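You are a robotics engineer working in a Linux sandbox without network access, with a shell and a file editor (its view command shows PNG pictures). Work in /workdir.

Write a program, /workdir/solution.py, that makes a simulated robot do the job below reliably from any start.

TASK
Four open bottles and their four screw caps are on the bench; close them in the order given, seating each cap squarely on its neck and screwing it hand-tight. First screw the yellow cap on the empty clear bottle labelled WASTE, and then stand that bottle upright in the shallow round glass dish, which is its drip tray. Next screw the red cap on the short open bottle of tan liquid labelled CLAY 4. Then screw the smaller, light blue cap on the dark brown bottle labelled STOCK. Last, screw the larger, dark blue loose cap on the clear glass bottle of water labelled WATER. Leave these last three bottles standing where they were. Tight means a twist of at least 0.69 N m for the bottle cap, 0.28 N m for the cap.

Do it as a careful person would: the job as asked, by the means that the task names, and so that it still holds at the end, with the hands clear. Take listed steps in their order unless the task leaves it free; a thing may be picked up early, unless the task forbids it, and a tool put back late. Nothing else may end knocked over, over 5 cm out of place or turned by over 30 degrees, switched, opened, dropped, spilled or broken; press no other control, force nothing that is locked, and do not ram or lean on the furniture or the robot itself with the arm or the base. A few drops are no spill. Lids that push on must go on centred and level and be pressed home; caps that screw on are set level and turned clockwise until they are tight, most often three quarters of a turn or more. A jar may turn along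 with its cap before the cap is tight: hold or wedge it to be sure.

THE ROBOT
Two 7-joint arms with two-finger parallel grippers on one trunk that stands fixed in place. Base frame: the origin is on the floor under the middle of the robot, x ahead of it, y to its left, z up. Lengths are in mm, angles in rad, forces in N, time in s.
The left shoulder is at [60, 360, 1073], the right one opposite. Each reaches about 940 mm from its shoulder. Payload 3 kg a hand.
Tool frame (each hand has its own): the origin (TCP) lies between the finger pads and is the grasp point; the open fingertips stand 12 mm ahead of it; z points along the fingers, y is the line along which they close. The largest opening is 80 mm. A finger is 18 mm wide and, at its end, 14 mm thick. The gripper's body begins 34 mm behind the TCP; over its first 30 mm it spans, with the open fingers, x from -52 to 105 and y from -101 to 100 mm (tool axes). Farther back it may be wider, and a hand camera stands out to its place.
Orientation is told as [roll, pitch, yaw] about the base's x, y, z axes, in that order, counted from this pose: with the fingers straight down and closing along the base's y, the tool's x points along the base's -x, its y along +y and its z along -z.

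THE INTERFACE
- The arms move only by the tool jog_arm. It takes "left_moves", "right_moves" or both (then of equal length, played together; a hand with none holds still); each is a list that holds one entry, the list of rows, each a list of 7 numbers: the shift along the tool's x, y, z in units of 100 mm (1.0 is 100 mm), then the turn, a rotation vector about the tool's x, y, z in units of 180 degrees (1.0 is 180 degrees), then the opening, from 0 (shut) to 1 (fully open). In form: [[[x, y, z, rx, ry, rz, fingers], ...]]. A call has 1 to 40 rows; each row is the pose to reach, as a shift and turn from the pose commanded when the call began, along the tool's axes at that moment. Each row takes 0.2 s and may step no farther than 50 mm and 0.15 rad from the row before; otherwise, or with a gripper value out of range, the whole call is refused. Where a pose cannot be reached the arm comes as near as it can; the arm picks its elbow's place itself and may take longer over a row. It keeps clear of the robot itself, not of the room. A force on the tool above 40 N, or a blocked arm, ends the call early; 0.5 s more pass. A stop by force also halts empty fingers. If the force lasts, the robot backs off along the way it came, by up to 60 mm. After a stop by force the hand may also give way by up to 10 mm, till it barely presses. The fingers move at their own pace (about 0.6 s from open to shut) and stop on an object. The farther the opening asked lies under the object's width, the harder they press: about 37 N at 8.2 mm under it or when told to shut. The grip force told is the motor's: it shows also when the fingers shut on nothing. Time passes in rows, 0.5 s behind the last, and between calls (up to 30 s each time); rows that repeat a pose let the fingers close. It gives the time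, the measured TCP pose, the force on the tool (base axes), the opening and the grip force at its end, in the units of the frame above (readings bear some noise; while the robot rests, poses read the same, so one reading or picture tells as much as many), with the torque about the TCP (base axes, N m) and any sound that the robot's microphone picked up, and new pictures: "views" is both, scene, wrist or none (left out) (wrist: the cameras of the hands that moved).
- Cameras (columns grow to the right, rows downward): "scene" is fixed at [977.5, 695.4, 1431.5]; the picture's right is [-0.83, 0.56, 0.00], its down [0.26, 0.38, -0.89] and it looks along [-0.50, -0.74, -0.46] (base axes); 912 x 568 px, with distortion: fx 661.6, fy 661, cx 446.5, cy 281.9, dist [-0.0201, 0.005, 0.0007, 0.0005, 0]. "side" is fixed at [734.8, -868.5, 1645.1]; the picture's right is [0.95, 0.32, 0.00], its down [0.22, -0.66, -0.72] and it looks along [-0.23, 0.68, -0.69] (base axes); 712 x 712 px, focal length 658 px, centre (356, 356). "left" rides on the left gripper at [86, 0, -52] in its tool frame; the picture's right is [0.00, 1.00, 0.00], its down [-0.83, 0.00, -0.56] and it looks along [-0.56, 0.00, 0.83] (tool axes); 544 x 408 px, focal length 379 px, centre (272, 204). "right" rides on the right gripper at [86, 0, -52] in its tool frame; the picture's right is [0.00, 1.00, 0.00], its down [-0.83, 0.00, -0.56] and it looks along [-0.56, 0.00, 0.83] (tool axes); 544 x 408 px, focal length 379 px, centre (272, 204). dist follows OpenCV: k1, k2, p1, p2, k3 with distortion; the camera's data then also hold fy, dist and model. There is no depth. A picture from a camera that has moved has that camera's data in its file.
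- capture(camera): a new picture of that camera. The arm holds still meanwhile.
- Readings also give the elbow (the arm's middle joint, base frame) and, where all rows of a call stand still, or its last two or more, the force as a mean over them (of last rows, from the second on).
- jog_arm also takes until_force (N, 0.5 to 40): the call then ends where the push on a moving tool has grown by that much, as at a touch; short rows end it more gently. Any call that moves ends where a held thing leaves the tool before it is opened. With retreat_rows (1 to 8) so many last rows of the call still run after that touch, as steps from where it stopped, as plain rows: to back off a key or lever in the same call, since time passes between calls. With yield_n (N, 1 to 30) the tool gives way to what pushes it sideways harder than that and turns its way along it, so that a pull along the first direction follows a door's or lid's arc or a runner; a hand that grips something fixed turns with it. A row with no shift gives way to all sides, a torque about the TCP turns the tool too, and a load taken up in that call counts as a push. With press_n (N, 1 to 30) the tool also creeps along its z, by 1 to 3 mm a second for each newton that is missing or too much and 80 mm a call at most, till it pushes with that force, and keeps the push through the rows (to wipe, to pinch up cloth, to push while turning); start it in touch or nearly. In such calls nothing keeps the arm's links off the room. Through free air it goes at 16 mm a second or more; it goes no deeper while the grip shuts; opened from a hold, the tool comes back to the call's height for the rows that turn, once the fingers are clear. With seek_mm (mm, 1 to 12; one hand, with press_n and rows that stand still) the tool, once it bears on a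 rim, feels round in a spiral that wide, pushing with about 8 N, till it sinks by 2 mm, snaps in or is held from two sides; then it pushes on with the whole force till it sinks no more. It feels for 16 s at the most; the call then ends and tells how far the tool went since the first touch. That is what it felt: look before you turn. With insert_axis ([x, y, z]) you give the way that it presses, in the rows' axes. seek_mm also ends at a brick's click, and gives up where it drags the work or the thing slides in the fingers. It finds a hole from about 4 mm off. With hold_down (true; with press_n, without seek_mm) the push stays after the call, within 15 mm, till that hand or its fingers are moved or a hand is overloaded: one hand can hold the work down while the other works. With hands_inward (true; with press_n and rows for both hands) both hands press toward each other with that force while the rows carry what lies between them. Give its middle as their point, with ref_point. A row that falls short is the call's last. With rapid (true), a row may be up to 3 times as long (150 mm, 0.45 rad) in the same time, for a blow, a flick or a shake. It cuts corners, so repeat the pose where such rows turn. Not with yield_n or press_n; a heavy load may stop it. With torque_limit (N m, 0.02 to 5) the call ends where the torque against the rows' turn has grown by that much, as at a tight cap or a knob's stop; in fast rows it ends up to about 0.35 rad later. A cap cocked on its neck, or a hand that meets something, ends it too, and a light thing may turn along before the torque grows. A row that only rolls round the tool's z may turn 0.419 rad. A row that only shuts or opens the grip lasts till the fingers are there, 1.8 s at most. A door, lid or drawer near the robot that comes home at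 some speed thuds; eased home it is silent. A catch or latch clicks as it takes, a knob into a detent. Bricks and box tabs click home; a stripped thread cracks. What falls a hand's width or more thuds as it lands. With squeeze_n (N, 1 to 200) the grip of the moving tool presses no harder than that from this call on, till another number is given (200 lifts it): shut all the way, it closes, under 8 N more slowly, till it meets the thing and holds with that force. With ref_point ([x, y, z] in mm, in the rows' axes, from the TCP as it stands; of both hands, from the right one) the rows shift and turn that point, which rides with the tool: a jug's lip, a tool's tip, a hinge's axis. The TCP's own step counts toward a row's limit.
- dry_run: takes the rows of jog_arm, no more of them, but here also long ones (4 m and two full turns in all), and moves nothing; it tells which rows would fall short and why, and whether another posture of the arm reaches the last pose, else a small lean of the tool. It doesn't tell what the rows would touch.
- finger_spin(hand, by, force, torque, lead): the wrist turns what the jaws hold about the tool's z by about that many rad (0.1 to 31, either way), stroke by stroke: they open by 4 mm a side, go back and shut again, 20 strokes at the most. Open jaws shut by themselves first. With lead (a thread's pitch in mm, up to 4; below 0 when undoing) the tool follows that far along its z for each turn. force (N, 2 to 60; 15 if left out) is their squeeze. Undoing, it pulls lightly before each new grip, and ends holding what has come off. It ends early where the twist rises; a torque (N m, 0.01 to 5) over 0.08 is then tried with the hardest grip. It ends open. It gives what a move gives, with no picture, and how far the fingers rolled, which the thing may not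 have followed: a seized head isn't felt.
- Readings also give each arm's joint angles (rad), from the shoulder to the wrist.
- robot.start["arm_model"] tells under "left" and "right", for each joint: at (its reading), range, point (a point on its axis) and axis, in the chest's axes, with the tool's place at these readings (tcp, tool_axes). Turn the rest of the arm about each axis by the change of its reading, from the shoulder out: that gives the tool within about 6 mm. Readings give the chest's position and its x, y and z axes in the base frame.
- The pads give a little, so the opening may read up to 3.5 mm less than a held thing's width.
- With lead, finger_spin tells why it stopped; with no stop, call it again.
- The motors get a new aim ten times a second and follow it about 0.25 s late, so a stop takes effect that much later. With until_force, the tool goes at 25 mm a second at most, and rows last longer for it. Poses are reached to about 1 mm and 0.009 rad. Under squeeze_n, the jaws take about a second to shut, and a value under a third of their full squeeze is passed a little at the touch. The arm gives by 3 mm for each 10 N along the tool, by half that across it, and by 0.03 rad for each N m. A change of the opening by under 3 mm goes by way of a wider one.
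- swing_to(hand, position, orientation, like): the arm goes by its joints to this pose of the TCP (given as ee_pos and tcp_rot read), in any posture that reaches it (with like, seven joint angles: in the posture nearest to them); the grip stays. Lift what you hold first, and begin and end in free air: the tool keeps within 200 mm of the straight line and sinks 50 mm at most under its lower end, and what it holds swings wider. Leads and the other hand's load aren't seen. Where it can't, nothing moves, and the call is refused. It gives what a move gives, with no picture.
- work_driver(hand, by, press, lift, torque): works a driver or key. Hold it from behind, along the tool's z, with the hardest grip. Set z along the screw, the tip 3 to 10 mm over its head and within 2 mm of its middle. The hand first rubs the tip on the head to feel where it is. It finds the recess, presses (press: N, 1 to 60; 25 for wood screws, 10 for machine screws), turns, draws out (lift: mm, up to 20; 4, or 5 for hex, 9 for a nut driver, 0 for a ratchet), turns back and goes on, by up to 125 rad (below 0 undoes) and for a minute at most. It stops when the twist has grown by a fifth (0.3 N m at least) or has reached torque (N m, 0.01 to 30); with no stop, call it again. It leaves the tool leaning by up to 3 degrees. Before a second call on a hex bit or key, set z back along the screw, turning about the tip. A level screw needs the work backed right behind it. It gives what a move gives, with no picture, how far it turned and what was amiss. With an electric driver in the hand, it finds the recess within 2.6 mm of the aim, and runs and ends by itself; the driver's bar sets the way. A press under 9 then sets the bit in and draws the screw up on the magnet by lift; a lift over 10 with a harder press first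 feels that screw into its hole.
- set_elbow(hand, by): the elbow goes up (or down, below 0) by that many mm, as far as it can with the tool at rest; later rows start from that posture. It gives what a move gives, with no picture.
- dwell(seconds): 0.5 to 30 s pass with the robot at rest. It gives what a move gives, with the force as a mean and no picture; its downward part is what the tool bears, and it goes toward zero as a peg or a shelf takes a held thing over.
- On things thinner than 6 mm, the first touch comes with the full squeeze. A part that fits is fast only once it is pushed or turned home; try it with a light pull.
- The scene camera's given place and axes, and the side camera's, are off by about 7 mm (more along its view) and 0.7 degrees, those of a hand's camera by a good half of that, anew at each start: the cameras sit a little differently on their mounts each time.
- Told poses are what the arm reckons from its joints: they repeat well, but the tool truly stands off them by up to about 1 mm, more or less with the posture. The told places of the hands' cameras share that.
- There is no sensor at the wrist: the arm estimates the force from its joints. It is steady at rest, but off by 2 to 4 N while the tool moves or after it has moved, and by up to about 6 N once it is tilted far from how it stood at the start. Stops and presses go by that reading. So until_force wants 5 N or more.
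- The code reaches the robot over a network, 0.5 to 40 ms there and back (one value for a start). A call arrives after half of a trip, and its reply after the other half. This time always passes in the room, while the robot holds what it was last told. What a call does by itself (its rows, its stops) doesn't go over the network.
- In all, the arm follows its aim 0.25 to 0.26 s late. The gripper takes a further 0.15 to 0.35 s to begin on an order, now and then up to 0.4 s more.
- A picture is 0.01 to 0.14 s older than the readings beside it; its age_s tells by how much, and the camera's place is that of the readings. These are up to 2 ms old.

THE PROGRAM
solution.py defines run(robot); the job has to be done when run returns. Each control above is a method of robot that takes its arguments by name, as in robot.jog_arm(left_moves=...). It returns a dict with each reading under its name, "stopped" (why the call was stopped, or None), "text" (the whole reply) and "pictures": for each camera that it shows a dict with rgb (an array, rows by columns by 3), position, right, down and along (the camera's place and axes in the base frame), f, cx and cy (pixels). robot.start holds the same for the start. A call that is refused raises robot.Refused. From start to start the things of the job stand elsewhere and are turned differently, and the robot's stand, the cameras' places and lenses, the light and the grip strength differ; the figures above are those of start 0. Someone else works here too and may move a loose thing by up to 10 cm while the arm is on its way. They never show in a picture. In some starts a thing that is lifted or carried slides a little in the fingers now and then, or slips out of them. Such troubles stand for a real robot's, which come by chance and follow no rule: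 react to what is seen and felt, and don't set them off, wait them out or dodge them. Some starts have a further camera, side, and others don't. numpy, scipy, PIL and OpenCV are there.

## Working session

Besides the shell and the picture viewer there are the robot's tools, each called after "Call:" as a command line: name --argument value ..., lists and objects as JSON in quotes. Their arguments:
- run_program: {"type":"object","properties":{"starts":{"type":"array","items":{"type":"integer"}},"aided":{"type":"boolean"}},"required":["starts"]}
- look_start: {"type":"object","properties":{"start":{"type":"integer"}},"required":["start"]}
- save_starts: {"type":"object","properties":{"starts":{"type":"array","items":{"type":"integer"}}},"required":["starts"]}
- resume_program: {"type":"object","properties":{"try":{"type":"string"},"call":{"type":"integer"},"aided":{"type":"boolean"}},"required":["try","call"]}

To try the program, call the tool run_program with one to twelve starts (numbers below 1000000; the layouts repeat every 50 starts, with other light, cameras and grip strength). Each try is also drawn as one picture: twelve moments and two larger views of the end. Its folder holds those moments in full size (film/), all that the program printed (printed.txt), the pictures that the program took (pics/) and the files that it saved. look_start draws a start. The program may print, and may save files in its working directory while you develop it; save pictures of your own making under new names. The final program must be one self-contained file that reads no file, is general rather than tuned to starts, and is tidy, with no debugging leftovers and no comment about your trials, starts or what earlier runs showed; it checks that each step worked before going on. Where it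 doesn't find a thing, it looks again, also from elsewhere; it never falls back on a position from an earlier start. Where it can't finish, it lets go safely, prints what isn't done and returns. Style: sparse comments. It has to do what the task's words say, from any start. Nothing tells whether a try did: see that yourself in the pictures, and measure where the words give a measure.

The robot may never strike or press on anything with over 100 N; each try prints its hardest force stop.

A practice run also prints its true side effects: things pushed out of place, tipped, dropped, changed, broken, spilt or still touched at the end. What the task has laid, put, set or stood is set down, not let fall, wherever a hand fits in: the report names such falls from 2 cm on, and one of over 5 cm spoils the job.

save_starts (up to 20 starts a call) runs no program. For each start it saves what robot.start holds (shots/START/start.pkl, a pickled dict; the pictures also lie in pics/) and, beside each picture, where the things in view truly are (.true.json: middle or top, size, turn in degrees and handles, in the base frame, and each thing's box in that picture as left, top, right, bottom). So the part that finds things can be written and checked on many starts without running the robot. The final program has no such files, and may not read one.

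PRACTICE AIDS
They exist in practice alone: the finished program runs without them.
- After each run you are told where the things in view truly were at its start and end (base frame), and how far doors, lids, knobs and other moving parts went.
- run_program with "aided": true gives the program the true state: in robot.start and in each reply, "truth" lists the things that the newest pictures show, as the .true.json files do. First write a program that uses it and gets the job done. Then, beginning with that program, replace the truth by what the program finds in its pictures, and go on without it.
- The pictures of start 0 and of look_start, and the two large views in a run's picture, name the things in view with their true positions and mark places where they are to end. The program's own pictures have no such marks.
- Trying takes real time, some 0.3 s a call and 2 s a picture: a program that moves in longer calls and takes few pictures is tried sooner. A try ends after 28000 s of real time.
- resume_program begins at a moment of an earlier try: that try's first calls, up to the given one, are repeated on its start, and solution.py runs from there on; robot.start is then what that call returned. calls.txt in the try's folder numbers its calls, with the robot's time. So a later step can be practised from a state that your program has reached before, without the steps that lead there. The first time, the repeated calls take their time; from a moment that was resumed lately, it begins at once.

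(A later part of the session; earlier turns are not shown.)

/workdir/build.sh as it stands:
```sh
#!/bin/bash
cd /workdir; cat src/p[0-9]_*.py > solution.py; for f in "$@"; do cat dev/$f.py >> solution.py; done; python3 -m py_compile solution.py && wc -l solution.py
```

```bash
cd /workdir && cat src/p3_plan.py src/p2_kin.py
```

```text
def box_points(x, y, z, pitch=8):
    axes = [np.linspace(a, b, int((b - a) / pitch) + 2) for a, b in (x, y, z)]
    points = np.stack(np.meshgrid(*axes, indexing='ij'), -1)
    shell = np.ones(points.shape[:3], bool)
    shell[1:-1, 1:-1, 1:-1] = False
    return points[shell]


CAMERA_PLACE = np.array([86.0, 0.0, -52.0])
CAMERA_AXES = np.array([[0.83, 0, 0.56], [0, 1, 0], [-0.56, 0, 0.83]])
PALM = np.concatenate([
    box_points((-20, 20), (-102, 102), (-55, -34)),
    box_points((-26, 26), (-104, 104), (-125, -55), 13),
    box_points((-33, 33), (-93, 93), (-152, -112), 14),
    box_points((-52, -28), (-17, 17), (-82, -45), 5),
    box_points((-13, 13), (-13, 13), (-13, 13), 4) @ CAMERA_AXES + [94, 0, -65],
    np.linspace((30, 0, -88), (80, 0, -68), 8),
    [(45 * math.cos(a), 45 * math.sin(a), z) for a in np.arange(0, 6.28, 0.314) for z in range(-260, -109, 15)]])
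FINGER = np.concatenate([box_points((-9.5, 9.5), (0, 15), (-7, 12)), box_points((-10, 10), (4, 22), (-20, -7)),
                         box_points((-11, 11), (10, 27), (-34, -20))])

OPEN = 80.0
AJAR = 72.0
BITE = 7.0
FIRST_TURN = math.radians(120)
HOLD_SHORT = 5.0
LOW_LIFT = 17.0
YAW_STEP = math.radians(10)
TILTS = np.radians([0, -10, 10, -20, 20, -28, 28])
STEEPEST = np.radians([-33, 45])
WRIST_REACH = (215.0, 703.0)

Stroke = namedtuple('Stroke', 'arm tilt first last')
Hold = namedtuple('Hold', 'arm azimuth height standoff posture')
Route = namedtuple('Route', 'arm tilt offset lift path')


def hand_points(tcp, tool, opening=OPEN):
    finger = FINGER + [0, opening / 2, 0]
    return tcp + np.concatenate([PALM, finger, finger * [1, -1, 1]]) @ tool.T


def from_above(yaw, tilt=0.0):
    return Rot.from_euler('xyz', [0, tilt, yaw]).as_matrix() @ TOOL_DOWN


def from_side(azimuth):
    ahead = np.r_[heading(azimuth), 0]
    return np.stack([UP, np.cross(ahead, UP), ahead], 1)


def hold_pose(xy, hold, back=HOLD_SHORT, height=None):
    return above(xy - back * heading(hold.azimuth), height or hold.height), from_side(hold.azimuth)


def hold_way(xy, hold):
    """The poses of a holding hand: high up, where it sees the bottle, down beside it, round it."""
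    stations = [(90, 300), (90, 220), (hold.standoff, 205), (hold.standoff, 130), (hold.standoff, hold.height)]
    return [hold_pose(xy, hold, *station) for station in stations] + [hold_pose(xy, hold)]


def longest_run(flags):
    edges = np.flatnonzero(np.diff(np.r_[0, np.asarray(flags, int), 0])).reshape(-1, 2)
    return max(edges, key=lambda run: run[1] - run[0], default=(0, 0))


class Planner:
    """Chooses grips, holds and routes that keep clear of the things and of the bench's other gear."""

    def __init__(self, arms, bench):
        self.arms, self.bench = arms, bench
        self.obstacles, self.tried = [], []

    def without(self, things, *left_out):
        self.obstacles = [t for t in things if t.name not in [x.name for x in left_out]]
        return self

    def gaps(self, points):
        gap = points[:, 2] - BENCH - self.bench.height[self.bench.grid.index(points)]
        for thing in self.obstacles:
            radial = np.hypot(points[:, 0] - thing.xy[0], points[:, 1] - thing.xy[1])
            for radius, top in thing.cylinders():
                gap = np.minimum(gap, np.maximum(radial - radius, points[:, 2] - BENCH - top))
        return gap

    def clear(self, tcp, tool, opening=OPEN, margin=3.5):
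        return self.gaps(hand_points(tcp, tool, opening)).min() >= margin

    def forearm_clear(self, arm, tcp, tool):
        posture = arm.natural(tcp, tool)
        if posture is None:
            return False
        centres, radii = arm.chain.balls(posture)
        return (self.gaps(centres) - radii)[:-2].min() > 8

    def stroke(self, arm, xy, height, tilt, hold=None):
        """The longest clockwise sweep of a hand that grips from above."""
        yaws = arm.bearing(xy) + arm.yaw_offsets()
        tcp = above(xy, height)
        if hold:
            other = cKDTree(hand_points(*hold_pose(xy, hold)))
            centres, radii = hold.arm.chain.balls(hold.posture[-1])

        def free(yaw):
            tool = from_above(yaw, tilt)
            if not (arm.reaches(tcp, tool) and arm.reaches(tcp + 45 * UP, tool, 8) and self.clear(tcp, tool, AJAR)):
                return False
            if not hold:
                return True
            posture = arm.natural(tcp, tool)
            if posture is None or other.query(hand_points(tcp, tool), distance_upper_bound=9)[0].min() < 8:
                return False
            own, sizes = arm.chain.balls(posture)
            return (np.linalg.norm(own[:, None] - centres, axis=2) - sizes[:, None] - radii).min() > 25

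        start, end = longest_run([free(yaw) for yaw in yaws])
        return Stroke(arm, tilt, yaws[end - 1], yaws[start]) if end > start else None

    def best_stroke(self, arms, xy, height, hold=None, least=0.6):
        best, best_worth = None, -math.inf
        for tilt in TILTS:
            if best_worth >= 2.0 - 4 * abs(tilt):
                break
            for arm in arms:
                stroke = self.stroke(arm, xy, height, tilt, hold)
                if stroke and stroke.first - stroke.last >= least:
                    worth = min(stroke.first - stroke.last, 2.0) - 4 * abs(tilt)
                    if worth > best_worth:
                        best, best_worth = stroke, worth
        return best

    def grip_yaw(self, arm, thing, tilt):
        """The handiest yaw for taking a thing from above, or None."""
        tcp = above(thing.xy, thing.top - BITE)
        worth = {}
        for offset in arm.yaw_offsets():
            yaw = arm.bearing(thing.xy) + offset
            tool = from_above(yaw, tilt)
            if arm.reaches(tcp, tool) and arm.reaches(above(thing.xy, 160), tool, 8):
                points = hand_points(tcp, tool, AJAR)
                gaps = self.gaps(points)
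                if gaps.min() >= 3.5 and (abs(tilt) < 0.5 or arm.at_ease(tcp, tool)):
                    worth[yaw] = gaps[gaps < points[:, 2] - BENCH].min(initial=20) - abs(offset)
        ranked = sorted(worth, key=worth.get, reverse=True)
        return next((yaw for yaw in ranked if self.forearm_clear(arm, tcp, from_above(yaw, tilt))), None)

    def capping(self, cap, bottle, things):
        """The yaw for taking a cap and the stroke for starting it on the bottle, or None."""
        height = bottle.kind.height
        for least, tilt in itertools.product((0.8, 0.4), TILTS):
            for arm in sorted(self.arms, key=lambda arm: max(arm.range_to(cap.xy), arm.range_to(bottle.xy))):
                yaw = self.without(things, cap).grip_yaw(arm, cap, tilt)
                stroke = yaw is not None and self.without(things, cap, bottle).stroke(arm, bottle.xy, height, tilt)
                if stroke and stroke.first - stroke.last > least:
                    first = max(arm.bearing(bottle.xy) + FIRST_TURN / 2, stroke.last + FIRST_TURN)
                    return yaw, stroke._replace(first=min(first, stroke.first))
        return None

    def holds(self, arm, xy):
        """Level grips round a bottle's body, the roomiest first."""
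        found = []
        for azimuth in arm.bearing(xy) + np.radians(np.arange(-100, 101, 8)):
            if any(distance(xy, place) < 30 and abs(azimuth - angle) < 0.2 for place, angle in self.tried):
                continue
            for height in (58.0, 68.0):
                hold = Hold(arm, azimuth, height, 0, None)
                tcp, tool = hold_pose(xy, hold)
                if distance(tcp - 207 * tool[:, 2], arm.chain.shoulder) > WRIST_REACH[1]:
                    break
                room = []
                for back in (HOLD_SHORT, 22, 40, 58):
                    points = hand_points(*hold_pose(xy, hold, back))
                    gaps = self.gaps(points)
                    if gaps.min() < 4.5:
                        break
                    room.append(gaps[gaps < points[:, 2] - BENCH].min(initial=25))
                    hold = hold._replace(standoff=back)
                if len(room) < 2:
                    continue
                postures, margin = self.hold_postures(xy, hold)
                if margin > 0.15:
                    worth = min(room) / 25 + hold.standoff / 58 + 2 * min(margin, 0.5)
                    found.append((worth, hold._replace(posture=postures)))
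                break
        return [hold for _, hold in sorted(found, key=lambda pair: -pair[0])]

    def hold_postures(self, xy, hold):
        """Joint angles on the way down and in, and their least margin to the limits."""
        chain, other = hold.arm.chain, next(arm for arm in self.arms if arm is not hold.arm)
        options = [chain.postures(*pose, 120) for pose in hold_way(xy, hold)]
        best = (None, 0.0)
        if not all(len(q) for q, _ in options):
            return best
        for q, margin in sorted(zip(*options[-1]), key=lambda pair: abs(pair[0][2]))[:8]:
            postures = [q]
            for others, margins in options[-2::-1]:
                steps = np.linalg.norm(others - postures[0], axis=1)
                k = steps.argmin()
                margin = min(margin, margins[k]) if steps[k] < 0.7 else 0
                postures.insert(0, others[k])
            margin = min(margin, q[3] - 0.6, q[5]) - 0.1 * abs(q[2])
            if margin > best[1]:
                centres, radii = chain.balls(q)
                apart = min(other.range_to(centre) - radius for centre, radius in zip(centres, radii)) > 130
                if apart and centres[0, 2] > BENCH + 200 and (self.gaps(centres) - radii)[:-2].min() > 12:
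                    best = (postures, margin)
        return best

    def tightening(self, bottle, xy):
        """A hold for one hand and a stroke for the other, with the bottle at xy."""
        height = bottle.top - BITE
        for turner in sorted(self.arms, key=lambda arm: arm.range_to(xy)):
            holder = next(arm for arm in self.arms if arm is not turner)
            if turner.range_to(xy) > 890:
                continue
            for hold in self.holds(holder, xy)[:4]:
                stroke = self.best_stroke([turner], xy, height, hold)
                if stroke:
                    return hold, stroke
        return None

    def room(self, thing, lift=0.0, overhang=False):
        """For each cell, the gap round a thing whose foot is there at this height."""
        grid, free = self.bench.grid, (self.bench.top | overhang) & (self.bench.height <= max(lift - 8, 0))
        gap = grid.cell * (ndimage.distance_transform_edt(free) - 0.5)
        for other in self.obstacles:
            if other.top > lift - 8:
                gap = np.minimum(gap, np.linalg.norm(grid.xy - other.xy, axis=2) - other.kind.radius)
        return gap - thing.kind.radius

    def ranges(self, arm):
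        return np.linalg.norm(self.bench.grid.xy - arm.chain.shoulder[:2], axis=2)

    def spots(self, thing, near):
        """Free places on the bare bench, the near and roomy ones first."""
        places, room = self.bench.grid.xy[::2, ::2], self.room(thing)[::2, ::2]
        cost = np.linalg.norm(places - near, axis=2) + 12 * np.maximum(27 - room, 0)
        return places[room > 14][np.argsort(cost[room > 14])[:500]]

    def path(self, start, goal, room, risk=0.0):
        """A short way through the cells with room, which prefers wide gaps and low risk."""
        grid = self.bench.grid
        toll = np.where(room > 4, 1 + (np.maximum(32 - room, 0) / 9) ** 2 + risk, math.inf)
        first, last = (tuple(int(i) for i in grid.index(np.asarray(p))) for p in (start, goal))
        for end in (first, last):
            way_out = (np.linalg.norm(grid.xy - grid.xy[end], axis=2) < 55) & (room >= room[end])
            toll[way_out] = np.minimum(toll[way_out], 30)
        queue, came = [(0.0, first, None)], {}
        while queue and last not in came:
            cost, cell, parent = heapq.heappop(queue)
            if cell in came:
                continue
            came[cell] = parent
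            for di, dj in ((1, 0), (0, 1), (-1, 0), (0, -1), (1, 1), (1, -1), (-1, 1), (-1, -1)):
                to = (cell[0] + di, cell[1] + dj)
                if to not in came and 0 <= to[0] < grid.shape[0] and 0 <= to[1] < grid.shape[1] and toll[to] < 99:
                    heapq.heappush(queue, (cost + math.hypot(di, dj) * toll[to], to, cell))
        if last not in came:
            return None
        cells = [last]
        while came[cells[-1]]:
            cells.append(came[cells[-1]])
        path = np.array([start] + [grid.xy[c] for c in cells[-2:0:-1]] + [goal])
        for _ in range(3):
            path[1:-1] = (path[:-2] + 2 * path[1:-1] + path[2:]) / 4
        return path

    def route(self, thing, goal, arms, least_lift=LOW_LIFT):
        """How one of the arms can carry a thing to the goal, as low and as upright as may be."""
        if self.room(thing, overhang=True)[self.bench.grid.index(goal)] < -7:
            return None
        height = thing.top - BITE
        width = 2 * thing.cylinders()[-1][0]
        risk = np.clip(-self.room(thing) / 6, 0, 6)
        for lift, overhang in ((least_lift, False), (46.0, False), (46.0, True), (165.0, False)):
            room = self.room(thing, lift, overhang)
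            for tilt in TILTS:
                for arm in arms:
                    ranges, ends = self.ranges(arm), [arm.range_to(thing.xy), arm.range_to(goal)]
                    path = None
                    for offset in sorted(arm.yaw_offsets(), key=abs):
                        poses = [(above(xy, height), from_above(arm.bearing(xy) + offset, tilt))
                                 for xy in (thing.xy, goal)]
                        if not all(arm.reaches(p, R) and arm.reaches(p + max(lift, 45) * UP, R, 8)
                                   and self.clear(p, R, AJAR) for p, R in poses):
                            continue
                        if path is None:
                            span = (ranges < max(*ends, 740) + 5) & (ranges > min(*ends, 400) - 5)
                            path = self.path(thing.xy, goal, np.where(span, room, -math.inf), risk)
                        if path is None:
                            break
                        if all(self.clear(above(xy, height + lift), from_above(arm.bearing(xy) + offset, tilt), width)
                               for xy in path):
                            return Route(arm, tilt, offset, lift, path)
        return None

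    def bounce_risk(self):
        """High over the bottles, most over their fronts, from where a falling cap bounces toward the bench's edge."""
        offsets = np.array([self.bench.grid.xy - thing.xy for thing in self.obstacles if thing.kind.neck])
        apart, front = np.linalg.norm(offsets, axis=3), np.maximum(-unit(offsets) @ self.bench.inward, 0)
        return (12 * (apart < 50) + 40 * front * (apart < 80)).max(0)

    def ferry(self, arm, goal, height, yaw, tilt):
        """Poses that bring the cap in the hand to the goal over bare bench, no higher than need be."""
        cap = arm.load
        level, *angles = arm.station()[2:]
        risk = self.bounce_risk() + 12 * (self.ranges(arm) > max(arm.range_to(goal), 770) + 20)
        path = self.path(arm.tcp[:2], goal, np.maximum(self.room(cap) - 15, 5), risk)
        turn = np.array([yaw - arm.bearing(goal), tilt]) - angles
        shares = np.linspace(0, 1, len(path) + int(np.abs(turn).sum() / 0.2))
        path = np.transpose([np.interp(shares, np.linspace(0, 1, len(path)), part) for part in path.T])
        rim = box_points((-28, 28), (-28, 28), (-27, -26))
        level, stops = min(level + 22, CRUISE), []
        for xy, (offset, lean) in zip(path, angles + np.outer(shares, turn)):
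            while level < max(height, 195):
                tcp, tool = arm.within_reach(arm.bearing(xy), arm.range_to(xy), level, offset, lean)
                if self.clear(tcp, tool, arm.width, 14) and self.gaps(tcp + rim).min() > 14:
                    break
                level += 10
            stops.append((level, xy, offset, lean))
        stops.append((height, *stops[-1][1:]))
        return [arm.within_reach(arm.bearing(xy), arm.range_to(xy), pair[1][0], offset, lean)
                for pair in zip(stops, stops[1:]) for _, xy, offset, lean in pair]

    def fallen_grip(self, tcp, axis):
        """Arm, yaw and tilt for taking a cap across its axis and as squarely as may be, or None."""
        worth = {}
        for arm in self.arms:
            offsets = arm.yaw_offsets()
            if abs(axis[2]) < 0.99:
                first = (math.atan2(axis[1], axis[0]) - arm.bearing(tcp) - offsets[0]) % math.pi
                offsets = np.arange(offsets[0] + first, offsets[-1], math.pi)
            for offset in offsets:
                yaw = arm.bearing(tcp) + offset
                for tilt in np.r_[TILTS, STEEPEST]:
                    tool = from_above(yaw, tilt)
                    if arm.reaches(tcp + 60 * UP, tool) and self.clear(tcp, tool, AJAR) and arm.at_ease(tcp, tool):
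                        worth[arm, yaw, tilt] = -tool[:, 2] @ axis - abs(offset) / 200 - arm.range_to(tcp) / 8000
        ranked = sorted(worth, key=worth.get, reverse=True)
        return next((grip for grip in ranked if self.forearm_clear(grip[0], tcp, from_above(*grip[1:]))), None)


def twist_between(a, b, axis):
    return np.arctan2(dot(np.cross(a, b), axis), dot(a, b) - dot(a, axis) * dot(b, axis))


class Chain:
    """Kinematics of one arm, from the model that the robot tells."""

    def __init__(self, model, start):
        chest = np.array(start['chest axes']).T
        origin = np.array(start['chest position'])
        self.at = np.array(model['at'])
        self.lo, self.hi = np.array(model['range']).T
        self.point = np.array(model['point']) @ chest.T + origin
        self.axis = unit(np.array(model['axis']) @ chest.T)
        self.tcp = chest @ model['tcp'] + origin
        self.tool = chest @ np.array(model['tool_axes']).T
        P, A = self.point, self.axis
        self.shoulder = P[0]
        upper, fore = P[3] - P[0], P[4] - P[3]
        self.upper, self.fore = np.linalg.norm(upper), np.linalg.norm(fore)
        self.upper_skew = math.acos(abs(unit(upper) @ A[2]))
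        self.fore_skew = math.acos(abs(unit(fore) @ A[4]))
        self.wrist = self.tool.T @ (P[5] - self.tcp)
        self.a6, self.a7 = self.tool.T @ A[5], self.tool.T @ A[6]
        self.sign = np.sign([upper @ A[2], np.cross(upper, fore) @ A[3], fore @ A[4]])
        self.zero = self.at - self.twists(list(A), self.tool[:, 0])

    @staticmethod
    def twists(axes, tool_x):
        a = [np.array([0.0, 1.0, 0.0])] + axes + [tool_x]
        return np.stack([twist_between(a[i], a[i + 2], a[i + 1]) for i in range(7)], -1)

    def forward(self, q):
        R, t, points, axes = np.eye(3), np.zeros(3), [], []
        for p, a, d in zip(self.point, self.axis, np.asarray(q) - self.at):
            points.append(R @ p + t)
            axes.append(R @ a)
            turn = Rot.from_rotvec(a * d).as_matrix()
            t = t + R @ (p - turn @ p)
            R = R @ turn
        return R @ self.tcp + t, R @ self.tool, np.array(points), np.array(axes)

    def postures(self, p, R, n=60):
        """All sampled joint solutions for a tool pose, each with its margin to the limits."""
        q7 = np.linspace(self.lo[6], self.hi[6], n)
        back = Rot.from_rotvec(np.outer(self.at[6] - q7, self.a7))
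        wrist = p + back.apply(self.wrist) @ R.T
        a6 = back.apply(self.a6) @ R.T
        line = wrist - self.shoulder
        d = np.linalg.norm(line, axis=1)
        line = line / d[:, None]
        at_wrist = np.arccos(np.clip((d * d + self.fore ** 2 - self.upper ** 2) / (2 * d * self.fore), -1, 1))
        at_shoulder = np.arccos(np.clip((d * d + self.upper ** 2 - self.fore ** 2) / (2 * d * self.upper), -1, 1))
        e1 = unit(line - dot(line, a6)[:, None] * a6)
        e2 = np.cross(a6, e1)
        c = np.cos(at_wrist + self.fore_skew) / np.maximum(dot(line, e1), 1e-6)
        ok = np.tile((c < 1) & (d < self.upper + self.fore), 2)
        s = np.sqrt(np.maximum(1 - c * c, 0))
        a5 = np.concatenate([c[:, None] * e1 + k * s[:, None] * e2 for k in (1, -1)])[ok]
        line, a6 = np.tile(line, (2, 1))[ok], np.tile(a6, (2, 1))[ok]
        lean = np.tile(at_shoulder + self.upper_skew, 2)[ok, None]
        side = -unit(a5 - dot(a5, line)[:, None] * line)
        a3 = np.cos(lean) * line + np.sin(lean) * side
        a4 = np.cross(side, line)
        a1 = np.broadcast_to(self.axis[0], a3.shape)
        a7 = np.broadcast_to(R @ self.a7, a3.shape)
        a2 = unit(np.cross(a1, a3))
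        s3, s4, s5 = self.sign
        q = np.concatenate([self.twists([a1, k * a2, s3 * a3, s4 * a4, s5 * a5, a6, a7], R[:, 0]) for k in (1, -1)])
        mid = (self.lo + self.hi) / 2
        q = mid + wrap(q + self.zero - mid)
        margin = np.minimum(q - self.lo, self.hi - q).min(1) if len(q) else np.zeros(0)
        return q[margin > 0], margin[margin > 0]

    def balls(self, q):
        """Spheres (centres, radii) that cover the elbow, the upper arm, the forearm and the wrist."""
        tcp, tool, points, axes = self.forward(q)
        elbow, wrist = points[3], points[4]
        start = wrist - dot(wrist - elbow, axes[4]) * axes[4]
        centres = [elbow, (elbow + self.shoulder) / 2, *np.linspace(start, wrist, 5)[1:],
                   wrist + 70 * axes[5], wrist - 70 * axes[5], tcp - 215 * tool[:, 2], tcp - 150 * tool[:, 2]]
        return np.array(centres), np.array([95, 75, 75, 75, 75, 60, 55, 55, 58, 50])
```

```bash
cd /workdir && cat src/p1_vision.py
```

```text
class Thing:
    def __init__(self, name, xy=None):
        self.name, self.kind, self.xy = name, KINDS[name], xy
        self.foot = 0.0
        self.cap, self.cap_level = None, 0.0
        self.astray = self.threaded = self.occupied = False

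    @property
    def top(self):
        return self.foot + (self.cap_level + self.cap.kind.height if self.cap else self.kind.height)

    def profiles(self):
        kind = self.kind
        head = [(r, z + self.cap_level) for r, z in self.cap.kind.body] if self.cap else kind.neck
        ring = None if self.cap and kind.ring and kind.ring[0][1] > self.cap_level - 10 else kind.ring
        return [p for p in (kind.body, head, ring) if p]

    def cylinders(self):
        """The solid as (radius, top) pairs."""
        if not self.kind.neck:
            return [(self.kind.radius, self.top)]
        head = self.cap.kind.radius if self.cap else self.kind.neck[0][0] + 1
        return [(self.kind.radius, self.foot + self.kind.height - 32), (head, self.top)]

    def at(self, xy):
        twin = Thing(self.name, np.array(xy, float))
        twin.foot, twin.cap, twin.cap_level = self.foot, self.cap, self.cap_level
        return twin


def contour(profile, foot, eye):
    """The closed curve on a convex profile that an eye above it sees as its outline."""
    r, z = np.array(profile).T
    phi = np.linspace(0, 2 * math.pi, 73)
    radial = np.stack([np.cos(phi), np.sin(phi), 0 * phi], 1)
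    sight = eye - foot
    k = np.argmax((r - (radial @ sight)[:, None]) / np.maximum(sight[2] - z, 1.0), 1)
    return foot + radial * r[k, None] + np.outer(z[k], UP)


class View:
    """A hand camera's picture. mount, shared by the camera's views, corrects its told place."""

    def __init__(self, picture, mount, tcp, tool, opening):
        self.mount = mount
        self.told_place = np.array(picture['position'], float)
        self.told_axes = np.array([picture['right'], picture['down'], picture['along']], float)
        self.f, self.centre = picture['f'], np.array([picture['cx'], picture['cy']]) - 0.5
        rgb = np.asarray(picture['rgb'], np.float32)
        self.size = np.array(rgb.shape[1::-1])
        self.blocked = np.zeros(rgb.shape[:2], np.uint8)
        for side in (1, -1):
            finger = [(x, side * (opening / 2 + y), z) for x in (-13, 14)
                      for y, z in ((-7, 18), (20, 18), (-7, -34), (36, -34))]
            self.fill(self.blocked, tcp + np.array(finger) @ tool.T)
        soft = cv2.GaussianBlur(rgb, (0, 0), 1.5) + 1
        pixels = soft[::3, ::3][self.blocked[::3, ::3] == 0]
        pixels = pixels[pixels.min(1) >= 0.75 * np.percentile(pixels.min(1), 88)]
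        grey = np.median(pixels, 0)
        self.image = cv2.GaussianBlur(rgb, (0, 0), 0.8) / grey
        soft = soft / grey + 0.03
        self.tone = np.dstack([np.log(soft[..., 0] / soft[..., 1]), np.log(soft[..., 2] / soft[..., 1]), soft.max(2)])

    def pose(self, nudge=0.0):
        mount = self.mount + nudge
        return (self.told_place + mount[:3] @ self.told_axes,
                Rot.from_rotvec(mount[3:] / 500).as_matrix() @ self.told_axes)

    @property
    def eye(self):
        return self.told_place + self.mount[:3] @ self.told_axes

    def project(self, points, nudge=0.0):
        place, axes = self.pose(nudge)
        d = (points - place) @ axes.T
        return self.centre + np.clip(self.f * d[..., :2] / np.maximum(d[..., 2:], 1.0), -9e3, 9e3)

    def fill(self, mask, points):
        cv2.fillConvexPoly(mask, cv2.convexHull(np.rint(self.project(points)).astype(np.int32)), 1)

    def lookup(self, image, uv, outside):
        cell = np.rint(uv).astype(int)
        inside = ((cell >= 3) & (cell < self.size - 3)).all(-1)
        cell = cell * inside[..., None]
        return np.where(inside, image[cell[..., 1], cell[..., 0]], outside)

    def sample(self, image, points, mask):
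        uv = self.project(points)
        return self.lookup(image, uv, 0)[self.lookup(mask, uv, 1) == 0]

    def coloured(self, colour, slack=0.0):
        low, high = np.float32(np.transpose(colour) + slack * np.outer([-1, 1], [1, 1, 0]))
        return ((self.tone >= low) & (self.tone <= high)).all(2)

    def bare(self, things):
        """The plain areas that reach in between the things: bare bench."""
        soft = np.log(cv2.GaussianBlur(self.image, (0, 0), 1.2) + 0.1)
        slope = np.hypot(cv2.Sobel(soft, -1, 1, 0), cv2.Sobel(soft, -1, 0, 1)).max(2) / 8
        plain = (slope < 0.016) & self.coloured(((-0.1, 0.1), (-0.1, 0.1), (0.5, 9))) & (self.blocked == 0)
        count, labels = cv2.connectedComponents(cv2.erode(plain.astype(np.uint8), np.ones((5, 5), np.uint8)))
        between = np.zeros_like(self.blocked)
        feet = np.array([above(thing.xy, 0) for thing in things])
        feet = feet[(feet - self.eye) @ self.told_axes[2] > 60]
        if len(feet) > 2:
            self.fill(between, feet)
        overlap = np.bincount(labels[between > 0], minlength=count)
        return (overlap[labels] > 300) & (labels > 0)

    def faces(self, thing):
        return (above(thing.xy, thing.top) - self.eye) @ self.told_axes[2] > 45

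    def contours(self, thing):
        return [contour(p, above(thing.xy, thing.foot), self.eye) for p in thing.profiles()]

    def hidden(self, things, behind):
        """Pixels covered by the fingers and by the things in front of `behind`."""
        mask = self.blocked.copy()
        for thing in filter(self.faces, things):
            nearer = distance(thing.xy, self.eye) < distance(behind.xy, self.eye) and thing.foot > behind.foot - 50
            if thing.name != behind.name and thing.kind.body and (nearer or thing.foot > behind.foot):
                for curve in self.contours(thing):
                    self.fill(mask, curve)
        return cv2.dilate(mask, np.ones((7, 7), np.uint8))

    def outline(self, thing, hidden):
        """Visible points on a thing's edges, their normals in the picture, and their share of all."""
        if not self.faces(thing):
            return np.zeros((0, 3)), np.zeros((0, 2)), 0.0
        profiles, curves = thing.profiles(), self.contours(thing)
        points, normals, total = [], [], 0
        for i, curve in enumerate(curves):
            uv = self.project(curve)
            length = np.r_[0, np.cumsum(np.linalg.norm(np.diff(uv, axis=0), axis=1))]
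            t = np.interp(np.arange(0, length[-1] - 1, max(3, length[-1] / 200)), length, np.arange(len(uv)))
            j = t.astype(int)
            p = curve[j] + (t - j)[:, None] * (curve[j + 1] - curve[j])
            own = np.zeros_like(hidden)
            for k, other in enumerate(curves):
                if k != i and len(profiles[k]) > 1 and (len(profiles[i]) > 1 or thing.cap and k == 1):
                    if not (thing.cap and i == 1):
                        self.fill(own, other)
            here = self.project(p)
            edge = self.lookup(cv2.dilate(own, np.ones((5, 5), np.uint8)), here, 0) == 0
            seen = edge & (self.lookup(hidden, here, 1) == 0)
            total += edge.sum()
            points.append(p[seen])
            normals.append((unit(uv[j + 1] - uv[j])[:, ::-1] * [1, -1])[seen])
        points = np.concatenate(points)
        return points, np.concatenate(normals), len(points) / max(total, 1)

    def edges(self, thing, uv, normals, reach, contrast=0.045):
        """Offsets and strengths (0 to 1) of the edges that cross each normal; thin glass shows as dark lines."""
        steps = np.arange(-reach - 3, reach + 4)
        line = uv[:, None] + steps[:, None] * normals[:, None]
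        along = (normals[:, ::-1] * [-1, 1])[:, None]
        strips = [cv2.remap(self.image, (line + k * along).astype(np.float32), None, cv2.INTER_LINEAR,
                            borderMode=cv2.BORDER_REPLICATE) for k in (-2, -1, 0, 1, 2)]
        mean = sum(strips) / 5
        if thing.kind.body:
            slope = np.linalg.norm(mean[:, 3:-1] - mean[:, 1:-3], axis=2)
        else:
            slope = (mean[:, 4:] + mean[:, :-4] - 2 * mean[:, 2:-2]).mean(2)
        askew = np.linalg.norm(strips[4] - strips[0], axis=2)[:, 3:-3] / 2
        left, mid, right = slope[:, :-2], slope[:, 1:-1], slope[:, 2:]
        peak = (mid > left) & (mid >= right) & (askew < 0.5 * mid)
        shift = np.clip(0.5 * (left - right) / np.minimum(left - 2 * mid + right, -1e-6), -0.5, 0.5)
        return steps[3:-3] + shift, peak * np.clip((mid - 0.015) / contrast, 0, 1)

    def nearest_edges(self, thing, uv, normals, reach, **options):
        offset, strength = self.edges(thing, uv, normals, reach, **options)
        strength = strength / (1 + (3 * offset / reach) ** 2)
        best = np.arange(len(uv)), strength.argmax(1)
        return offset[best], strength[best]

    def evidence(self, thing, others, slack):
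        """(share of the thing in view, how well its edges show, how well its colour shows)."""
        hidden = self.hidden(others, thing)
        points, normals, share = self.outline(thing, hidden)
        if len(points) < 12:
            return 0.0, 0.0, 0.0
        offset, strength = self.edges(thing, self.project(points), normals, 3)
        edge = (strength * np.exp(-0.5 * (offset / 1.5) ** 2)).max(1).mean()
        if not thing.kind.colour:
            return share, edge, 1.0
        core = np.zeros_like(hidden)
        self.fill(core, contour(thing.kind.body, above(thing.xy, thing.foot), self.eye))
        match = self.coloured(thing.kind.colour, slack)
        if thing.cap:
            lid = np.zeros_like(hidden)
            self.fill(lid, self.contours(thing)[1])
            core, match = core | lid, np.where(lid, self.coloured(thing.cap.kind.colour), match)
        core = (core > 0) & (hidden == 0)
        return share, edge, (match & core).sum() / max(core.sum(), 1)


def belief(thing, views, others, slack=0.0):
    """(how much of the thing the views cover, 0 to 1 for how well it shows at its place)."""
    share, edge, colour = np.array([v.evidence(thing, others, slack) for v in views]).T
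    weight = share ** 2 / max((share ** 2).sum(), 1e-9)
    return share.max(), float(weight @ (edge * np.minimum(colour / 0.4, 1)))


def snap(thing, views, others, span=18):
    """Moves a thing to the place nearby where most edges agree with its outline."""
    grid = np.mgrid[-span:span + 0.1:1.0, -span:span + 0.1:1.0].reshape(2, -1).T
    score = np.zeros(len(grid))
    for view in views:
        points, normals, _ = view.outline(thing, view.hidden(others, thing))
        if len(points) < 12:
            continue
        uv = view.project(points)
        gain = np.array([dot(view.project(points + e) - uv, normals) for e in np.eye(3)[:2]])
        shifts = np.rint(grid @ gain).astype(int)
        reach = int(np.abs(shifts).max())
        strength = ndimage.gaussian_filter1d(view.edges(thing, uv, normals, reach)[1], 1.2, axis=1)
        score += strength[np.arange(len(uv)), shifts + reach].sum(1)
    if score.max() > 0:
        thing.xy = thing.xy + grid[score.argmax()]


def refine(things, views, others, reaches=(5, 3, 2, 2), mounts=()):
    """Fits the things' places, and the given camera mounts, to the edges in the views."""
    first = 2 * len(things)
    for reach in reaches:
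        size = first + 6 * len(mounts)
        normal = np.diag(np.r_[np.full(first, 0.02), np.full(size - first, 0.4)])
        rhs = np.r_[np.zeros(first), -0.4 * np.ravel(mounts)]
        for view in views:
            slots = [first + 6 * k for k, m in enumerate(mounts) if m is view.mount]
            for i, thing in enumerate(things):
                points, normals, _ = view.outline(thing, view.hidden(others, thing))
                if len(points) < 12:
                    continue
                uv = view.project(points)
                offset, weight = view.nearest_edges(thing, uv, normals, reach)
                if (weight > 0).mean() < 0.35:
                    continue
                moved = [view.project(points + e) for e in np.eye(3)[:2]]
                columns = [2 * i, 2 * i + 1]
                for slot in slots:
                    moved += [view.project(points, e) for e in np.eye(6)]
                    columns += range(slot, slot + 6)
                jacobian = np.array([dot(m - uv, normals) for m in moved])
                normal[np.ix_(columns, columns)] += (jacobian * weight) @ jacobian.T
                rhs[columns] += jacobian @ (weight * offset)
        step = np.linalg.solve(normal, rhs)
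        for i, thing in enumerate(things):
            thing.xy = thing.xy + step[2 * i:2 * i + 2]
        for k, mount in enumerate(mounts):
            mount += step[first + 6 * k:first + 6 * k + 6]


def calibrate(things, views, mounts):
    """Seeks each thing in each view by itself, then fits places and mounts till these sightings agree."""
    def misfit(x):
        for part, values in zip([thing.xy for thing in things] + mounts, np.split(x, cuts)):
            part[:] = values
        misses = [(view.project(above(thing.xy, 0.7 * thing.top)) - uv) / 2 for view, thing, uv in sightings]
        return np.concatenate(misses + [mount / 6 for mount in mounts])

    cuts = np.cumsum([2] * len(things) + [6] * len(mounts))[:-1]
    for span in (20, 7):
        sightings = []
        for view in views:
            for thing in things:
                twin = thing.at(thing.xy)
                snap(twin, [view], things, span)
                refine([twin], [view], things, (5,))
                covered, score = belief(twin, [view], things)
                if covered > 0.5 and score > 0.2:
                    sightings.append((view, thing, view.project(above(twin.xy, 0.7 * thing.top))))
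        misfit(least_squares(misfit, np.concatenate([thing.xy for thing in things] + mounts), loss='soft_l1',
                             max_nfev=25).x)
    refine(things, views, things, (6, 4, 3, 2, 2), mounts)


def square_to(axis, hint):
    """Two unit vectors square to the axis, the first as near to the hint as may be."""
    first = unit(hint - (hint @ axis) * axis)
    return np.array([first, np.cross(axis, first)])


def cap_edges(kind, middle, axis, eye):
    """Points on the edges that an eye sees of a cap in any pose, and the edges' directions there."""
    sight = eye - middle
    plane = square_to(axis, sight)
    limb = math.acos(min(kind.radius / max(sight @ plane[0], 1), 1))
    curves, corners = [], []
    for radius, z in np.array(kind.body)[[0, -1]] - [0, kind.height / 2]:
        span = math.pi if (sight @ axis - z) * z > 0 else limb
        phi = np.r_[np.linspace(-span, span, int(12 * span) + 2), -limb, limb]
        ring = middle + z * axis + radius * np.c_[np.cos(phi), np.sin(phi)] @ plane
        curves.append(ring[:-2])
        corners.append(ring[-2:])
    curves += [np.linspace(a, b, 8) for a, b in zip(*corners) if limb > 0.7]
    return np.concatenate([(c[1:] + c[:-1]) / 2 for c in curves]), np.concatenate([np.diff(c, axis=0) for c in curves])


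def fit_cap(cap, middle, axis, views, masks, reaches=(9, 6, 4, 3, 2), free=(1, 1, 1, 1, 1)):
    """Fits a cap's x, y, z, yaw and lean to the edges outside the masks; gives (match from 0 to 1, middle, axis)."""
    for reach in reaches:
        rows, misses, weights = [], [], []
        turns = square_to(axis, UP + [1e-3, 0, 0]) / 30
        for view, mask in zip(views, masks):
            points, along = cap_edges(cap.kind, middle, axis, view.eye)
            uv = view.project(points)
            seen = view.lookup(mask, uv, 1) == 0
            normals = unit(view.project(points + along) - uv)[:, ::-1] * [1, -1]
            offset, weight = view.nearest_edges(cap, uv, normals, reach, contrast=0.35)
            moves = [*np.eye(3), *(np.cross(turn, points - middle) for turn in turns)]
            rows.append(np.transpose([dot(view.project(points + move) - uv, normals) for move in moves])[seen])
            misses.append(offset[seen])
            weights.append(weight[seen])
        rows, misses, weights = map(np.concatenate, (rows, misses, weights))
        damping = np.diag(np.where(free, 0.5, 1e9))
        step = np.linalg.solve((rows.T * weights) @ rows + damping, rows.T @ (weights * misses))
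        middle, axis = middle + step[:3], unit(axis + np.cross(step[3:] @ turns, axis))
    return weights.sum() / max(len(weights), 30 * len(views)), middle, axis


class Grid:
    """Square cells over the ground that the arms can cover."""

    def __init__(self, cell):
        self.cell, self.corner = cell, np.array([-100.0, -1150.0])
        self.shape = (int(1250 / cell), int(2300 / cell))
        self.xy = self.corner + cell * np.moveaxis(np.indices(self.shape), 0, -1)

    def level(self, height):
        return np.dstack([self.xy, np.full(self.shape, BENCH + height)])

    def index(self, xy):
        cell = np.clip(np.rint((xy[..., :2] - self.corner) / self.cell).astype(int), 0, np.array(self.shape) - 1)
        return cell[..., 0], cell[..., 1]


def candidates(thing, views, count):
    """Likely places of a thing, by its colour or, if it has none, by its ring."""
    grid = Grid(5.0 if thing.kind.colour else 2.5)
    votes, looks = np.zeros(grid.shape), np.zeros(grid.shape)
    for view in views:
        if thing.kind.colour:
            low, high = thing.kind.body[0][1], thing.kind.body[-1][1]
            low = min(thing.kind.ring[0][1], high) - 30 if thing.kind.ring else low
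            layers = [(thing.kind.colour, np.linspace(low, high, 5)[1:4])]
            if thing.cap:
                layers = [(thing.cap.kind.colour, thing.cap_level + np.array([6, 13, 20]))]
            for colour, heights in layers:
                blur = 0.45 * thing.kind.radius * view.f / (view.eye[2] - BENCH + 60)
                match = cv2.GaussianBlur(view.coloured(colour).astype(np.float32), (0, 0), blur)
                for height in heights:
                    uv = view.project(grid.level(thing.foot + height))
                    seen = view.lookup(view.blocked, uv, 1) == 0
                    votes += seen * view.lookup(match, uv, 0)
                    looks += seen
        else:
            radius, height = thing.kind.ring[0]
            grey = view.image.mean(2)
            line = np.abs(cv2.GaussianBlur(grey, (0, 0), 0.8) - cv2.GaussianBlur(grey, (0, 0), 2.5))
            line = cv2.GaussianBlur(np.minimum(line, 0.04) / 0.04, (0, 0), 1.0)
            uv = view.project(grid.level(height))
            seen = (view.lookup(view.blocked, uv, 1) == 0).astype(np.float32)
            line = seen * view.lookup(line, uv, 0).astype(np.float32)
            r = grid.cell * np.hypot(*np.mgrid[-26:27, -26:27])
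            ring, beside = np.abs(r - radius) < 2, np.abs(np.abs(r - radius) - 11) < 3
            kernel = (ring / ring.sum() - beside / beside.sum()).astype(np.float32)
            votes += 3 * cv2.filter2D(line, -1, kernel)
            looks += 3 * cv2.filter2D(seen, -1, (ring / ring.sum()).astype(np.float32))
    score = votes / (looks + 2)
    peaks = (score == ndimage.maximum_filter(score, int(45 / grid.cell))) & (score > 0.04)
    return grid.xy[peaks][np.argsort(-score[peaks])[:count]]


def find(thing, views, others, allowed=lambda xy: True):
    """The best supported (place, belief) of a thing in the views; other things' places are taken."""
    best = (None, 0.0)
    places = [xy for xy in candidates(thing, views, 30) if allowed(xy)]
    for xy in places[:4]:
        twin = thing.at(xy)
        snap(twin, views, others)
        refine([twin], views, others, (4, 2))
        covered, score = belief(twin, views, others)
        taken = any(o.name != thing.name and o.kind.body and distance(o.xy, twin.xy) < 35 for o in others)
        if covered > 0.5 and not taken and score > best[1]:
            best = (twin.xy, score)
    return best


# Which of a cap's x, y, z, yaw and lean are free, and how likely it is to lie that way.
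FLAT, ON_SIDE, LEANING = ((1, 1, 0, 0, 0), 1.0), ((1, 1, 1, 1, 0), 0.9), ((1, 1, 1, 1, 1), 0.65)


def resting_poses(kind, places):
    """Ways in which a cap may lie at these (xy, level) places, as (middle, axis, manner)."""
    ways = [(0.0, 1, FLAT), (math.pi, 1, FLAT), (math.pi / 2, 12, ON_SIDE)]
    ways += [(lean, 9, LEANING) for lean in np.radians([30, 60, 120, 150])]
    return [(above(xy, level + kind.radius * math.sin(lean) + kind.height / 2 * abs(math.cos(lean))),
             np.r_[math.sin(lean) * heading(k * 2 * math.pi / count), math.cos(lean)], manner)
            for xy, level in places for lean, count, manner in ways for k in range(count)]


def is_hollow(cap, middle, upward, views, masks):
    """Whether a cap's upper end is the open one: a top is brighter than the cap's side, an inner wall is not."""
    ratio, angles = 1.0, np.linspace(-0.9, 0.9, 15)
    for view, mask in zip(views, masks):
        arc = cap.kind.radius * np.c_[np.cos(angles), np.sin(angles)] @ square_to(upward, view.eye - middle)
        face, side = (view.sample(view.tone[..., 2], middle + points, mask)
                      for points in (cap.kind.height / 2 * upward - 0.62 * arc, arc))
        if min(len(face), len(side)) > 3:
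            ratio *= np.median(face) / np.median(side) / 1.05
    return ratio < 1


def find_fallen(cap, poses, views, others):
    """The best supported (match, middle, axis) of a cap that lies about as in one of the poses."""
    best, best_worth = (0.0, None, None), 0.0
    colours = [view.coloured(cap.kind.colour) for view in views]
    for middle, axis, (free, likelihood) in poses:
        twin = cap.at(middle[:2])
        twin.foot = max(middle[2] - BENCH - 35, 0.0)
        masks = [view.hidden(others, twin) for view in views]
        match, middle, axis = fit_cap(cap, middle, axis, views, masks, (14, 10, 7, 5, 3, 2), free)
        inner = middle + 0.6 * (cap_edges(cap.kind, middle, axis, views[-1].eye)[0] - middle)
        shown = np.concatenate([v.sample(colour, inner, mask) for v, colour, mask in zip(views, colours, masks)])
        match *= min(shown.sum() / (0.5 * len(shown) + 1), 1)
        if match * likelihood > best_worth:
            upward = axis * np.sign(axis[2])
            if upward[2] > 0.75:
                axis = -upward if not twin.foot and is_hollow(cap, middle, upward, views, masks) else upward
            best, best_worth = (match, middle, axis), match * likelihood
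    return best


class Bench:
    """Where the bench's top is, and how high other gear may stand on it."""
    LEVELS = np.arange(0, 141, 10.0)

    def __init__(self):
        self.grid = Grid(10.0)
        self.voxels = np.array([self.grid.level(height) for height in self.LEVELS], np.float32)
        self.empty, self.seen, self.cluttered = (np.zeros(self.voxels.shape[:3], bool) for _ in range(3))
        self.top = self.inward = self.height = None

    def learn(self, views, things):
        """Space is empty where bare bench shows behind it."""
        masks = [view.bare(things) for view in views]
        if self.top is None:
            self.find_edge(np.any([view.lookup(bare, view.project(self.voxels[0]), False)
                                   for view, bare in zip(views, masks)], 0))
        for view, bare in zip(views, masks):
            known = np.zeros_like(view.blocked)
            for thing in filter(view.faces, things):
                halo = [(thing.kind.radius + 18, 0), (thing.kind.radius + 6, thing.top - thing.foot)]
                view.fill(known, contour(halo, above(thing.xy, thing.foot), view.eye))
            sorts = np.select([view.blocked > 0, bare, known > 0], [0, 1, 2], 3).astype(np.uint8)
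            sort = view.lookup(sorts, view.project(self.voxels), 0)
            self.seen |= sort > 0
            self.empty |= sort == 1
            self.cluttered |= sort == 3
        for thing in things:
            if thing.foot < 5:
                self.empty[:, np.linalg.norm(self.grid.xy - thing.xy, axis=2) < thing.kind.radius + 28] = True
        self.height = self.heights()

    def find_edge(self, bare):
        """The front edge is the line that faces the robot with most bare bench behind it and least before it."""
        points, depths = self.grid.xy[bare], np.arange(0, 900, 2.0)
        x, y = points.mean(0)
        normals = [heading(angle) for angle in math.atan2(y, x) + np.radians(np.arange(-70, 70.1, 0.5))]
        counts = [np.searchsorted(np.sort(points @ normal), depths + [[-30], [0], [30]]) for normal in normals]
        gains = np.diff(counts, 2, axis=1)[:, 0]
        normal, depth = np.unravel_index(gains.argmax(), gains.shape)
        self.inward = normals[normal]
        self.top = self.grid.xy @ self.inward > depths[depth] + 3

    def heights(self):
        solid = self.top & ~self.empty & (self.cluttered | ~self.seen)
        footprint = ndimage.binary_opening(solid[0], np.ones((3, 3)))
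        solid &= ndimage.distance_transform_edt(~footprint) < 9
        height = (solid * (self.LEVELS + 5)[:, None, None]).max(0)
        return np.where(ndimage.binary_erosion(footprint & solid[-1], iterations=4), 215.0, height)
```

```bash
cd /workdir && ./build.sh && cp solution.py dev/final_candidate_1.py && grep -nE "open\(|print\(|truth|pickle|import os" solution.py | grep -v "\.open(" ; md5sum solution.py
```

```text
1917 solution.py
1200:    def open(self, opening=OPEN):
1913:            print(f'Stopped: {fault}.')
1917:    print('Not done: ' + '; '.join(step[0] for step in steps) if steps else 'All four bottles are closed.')
f1ced726af4ff31ae4946078349e9cc6  solution.py
```

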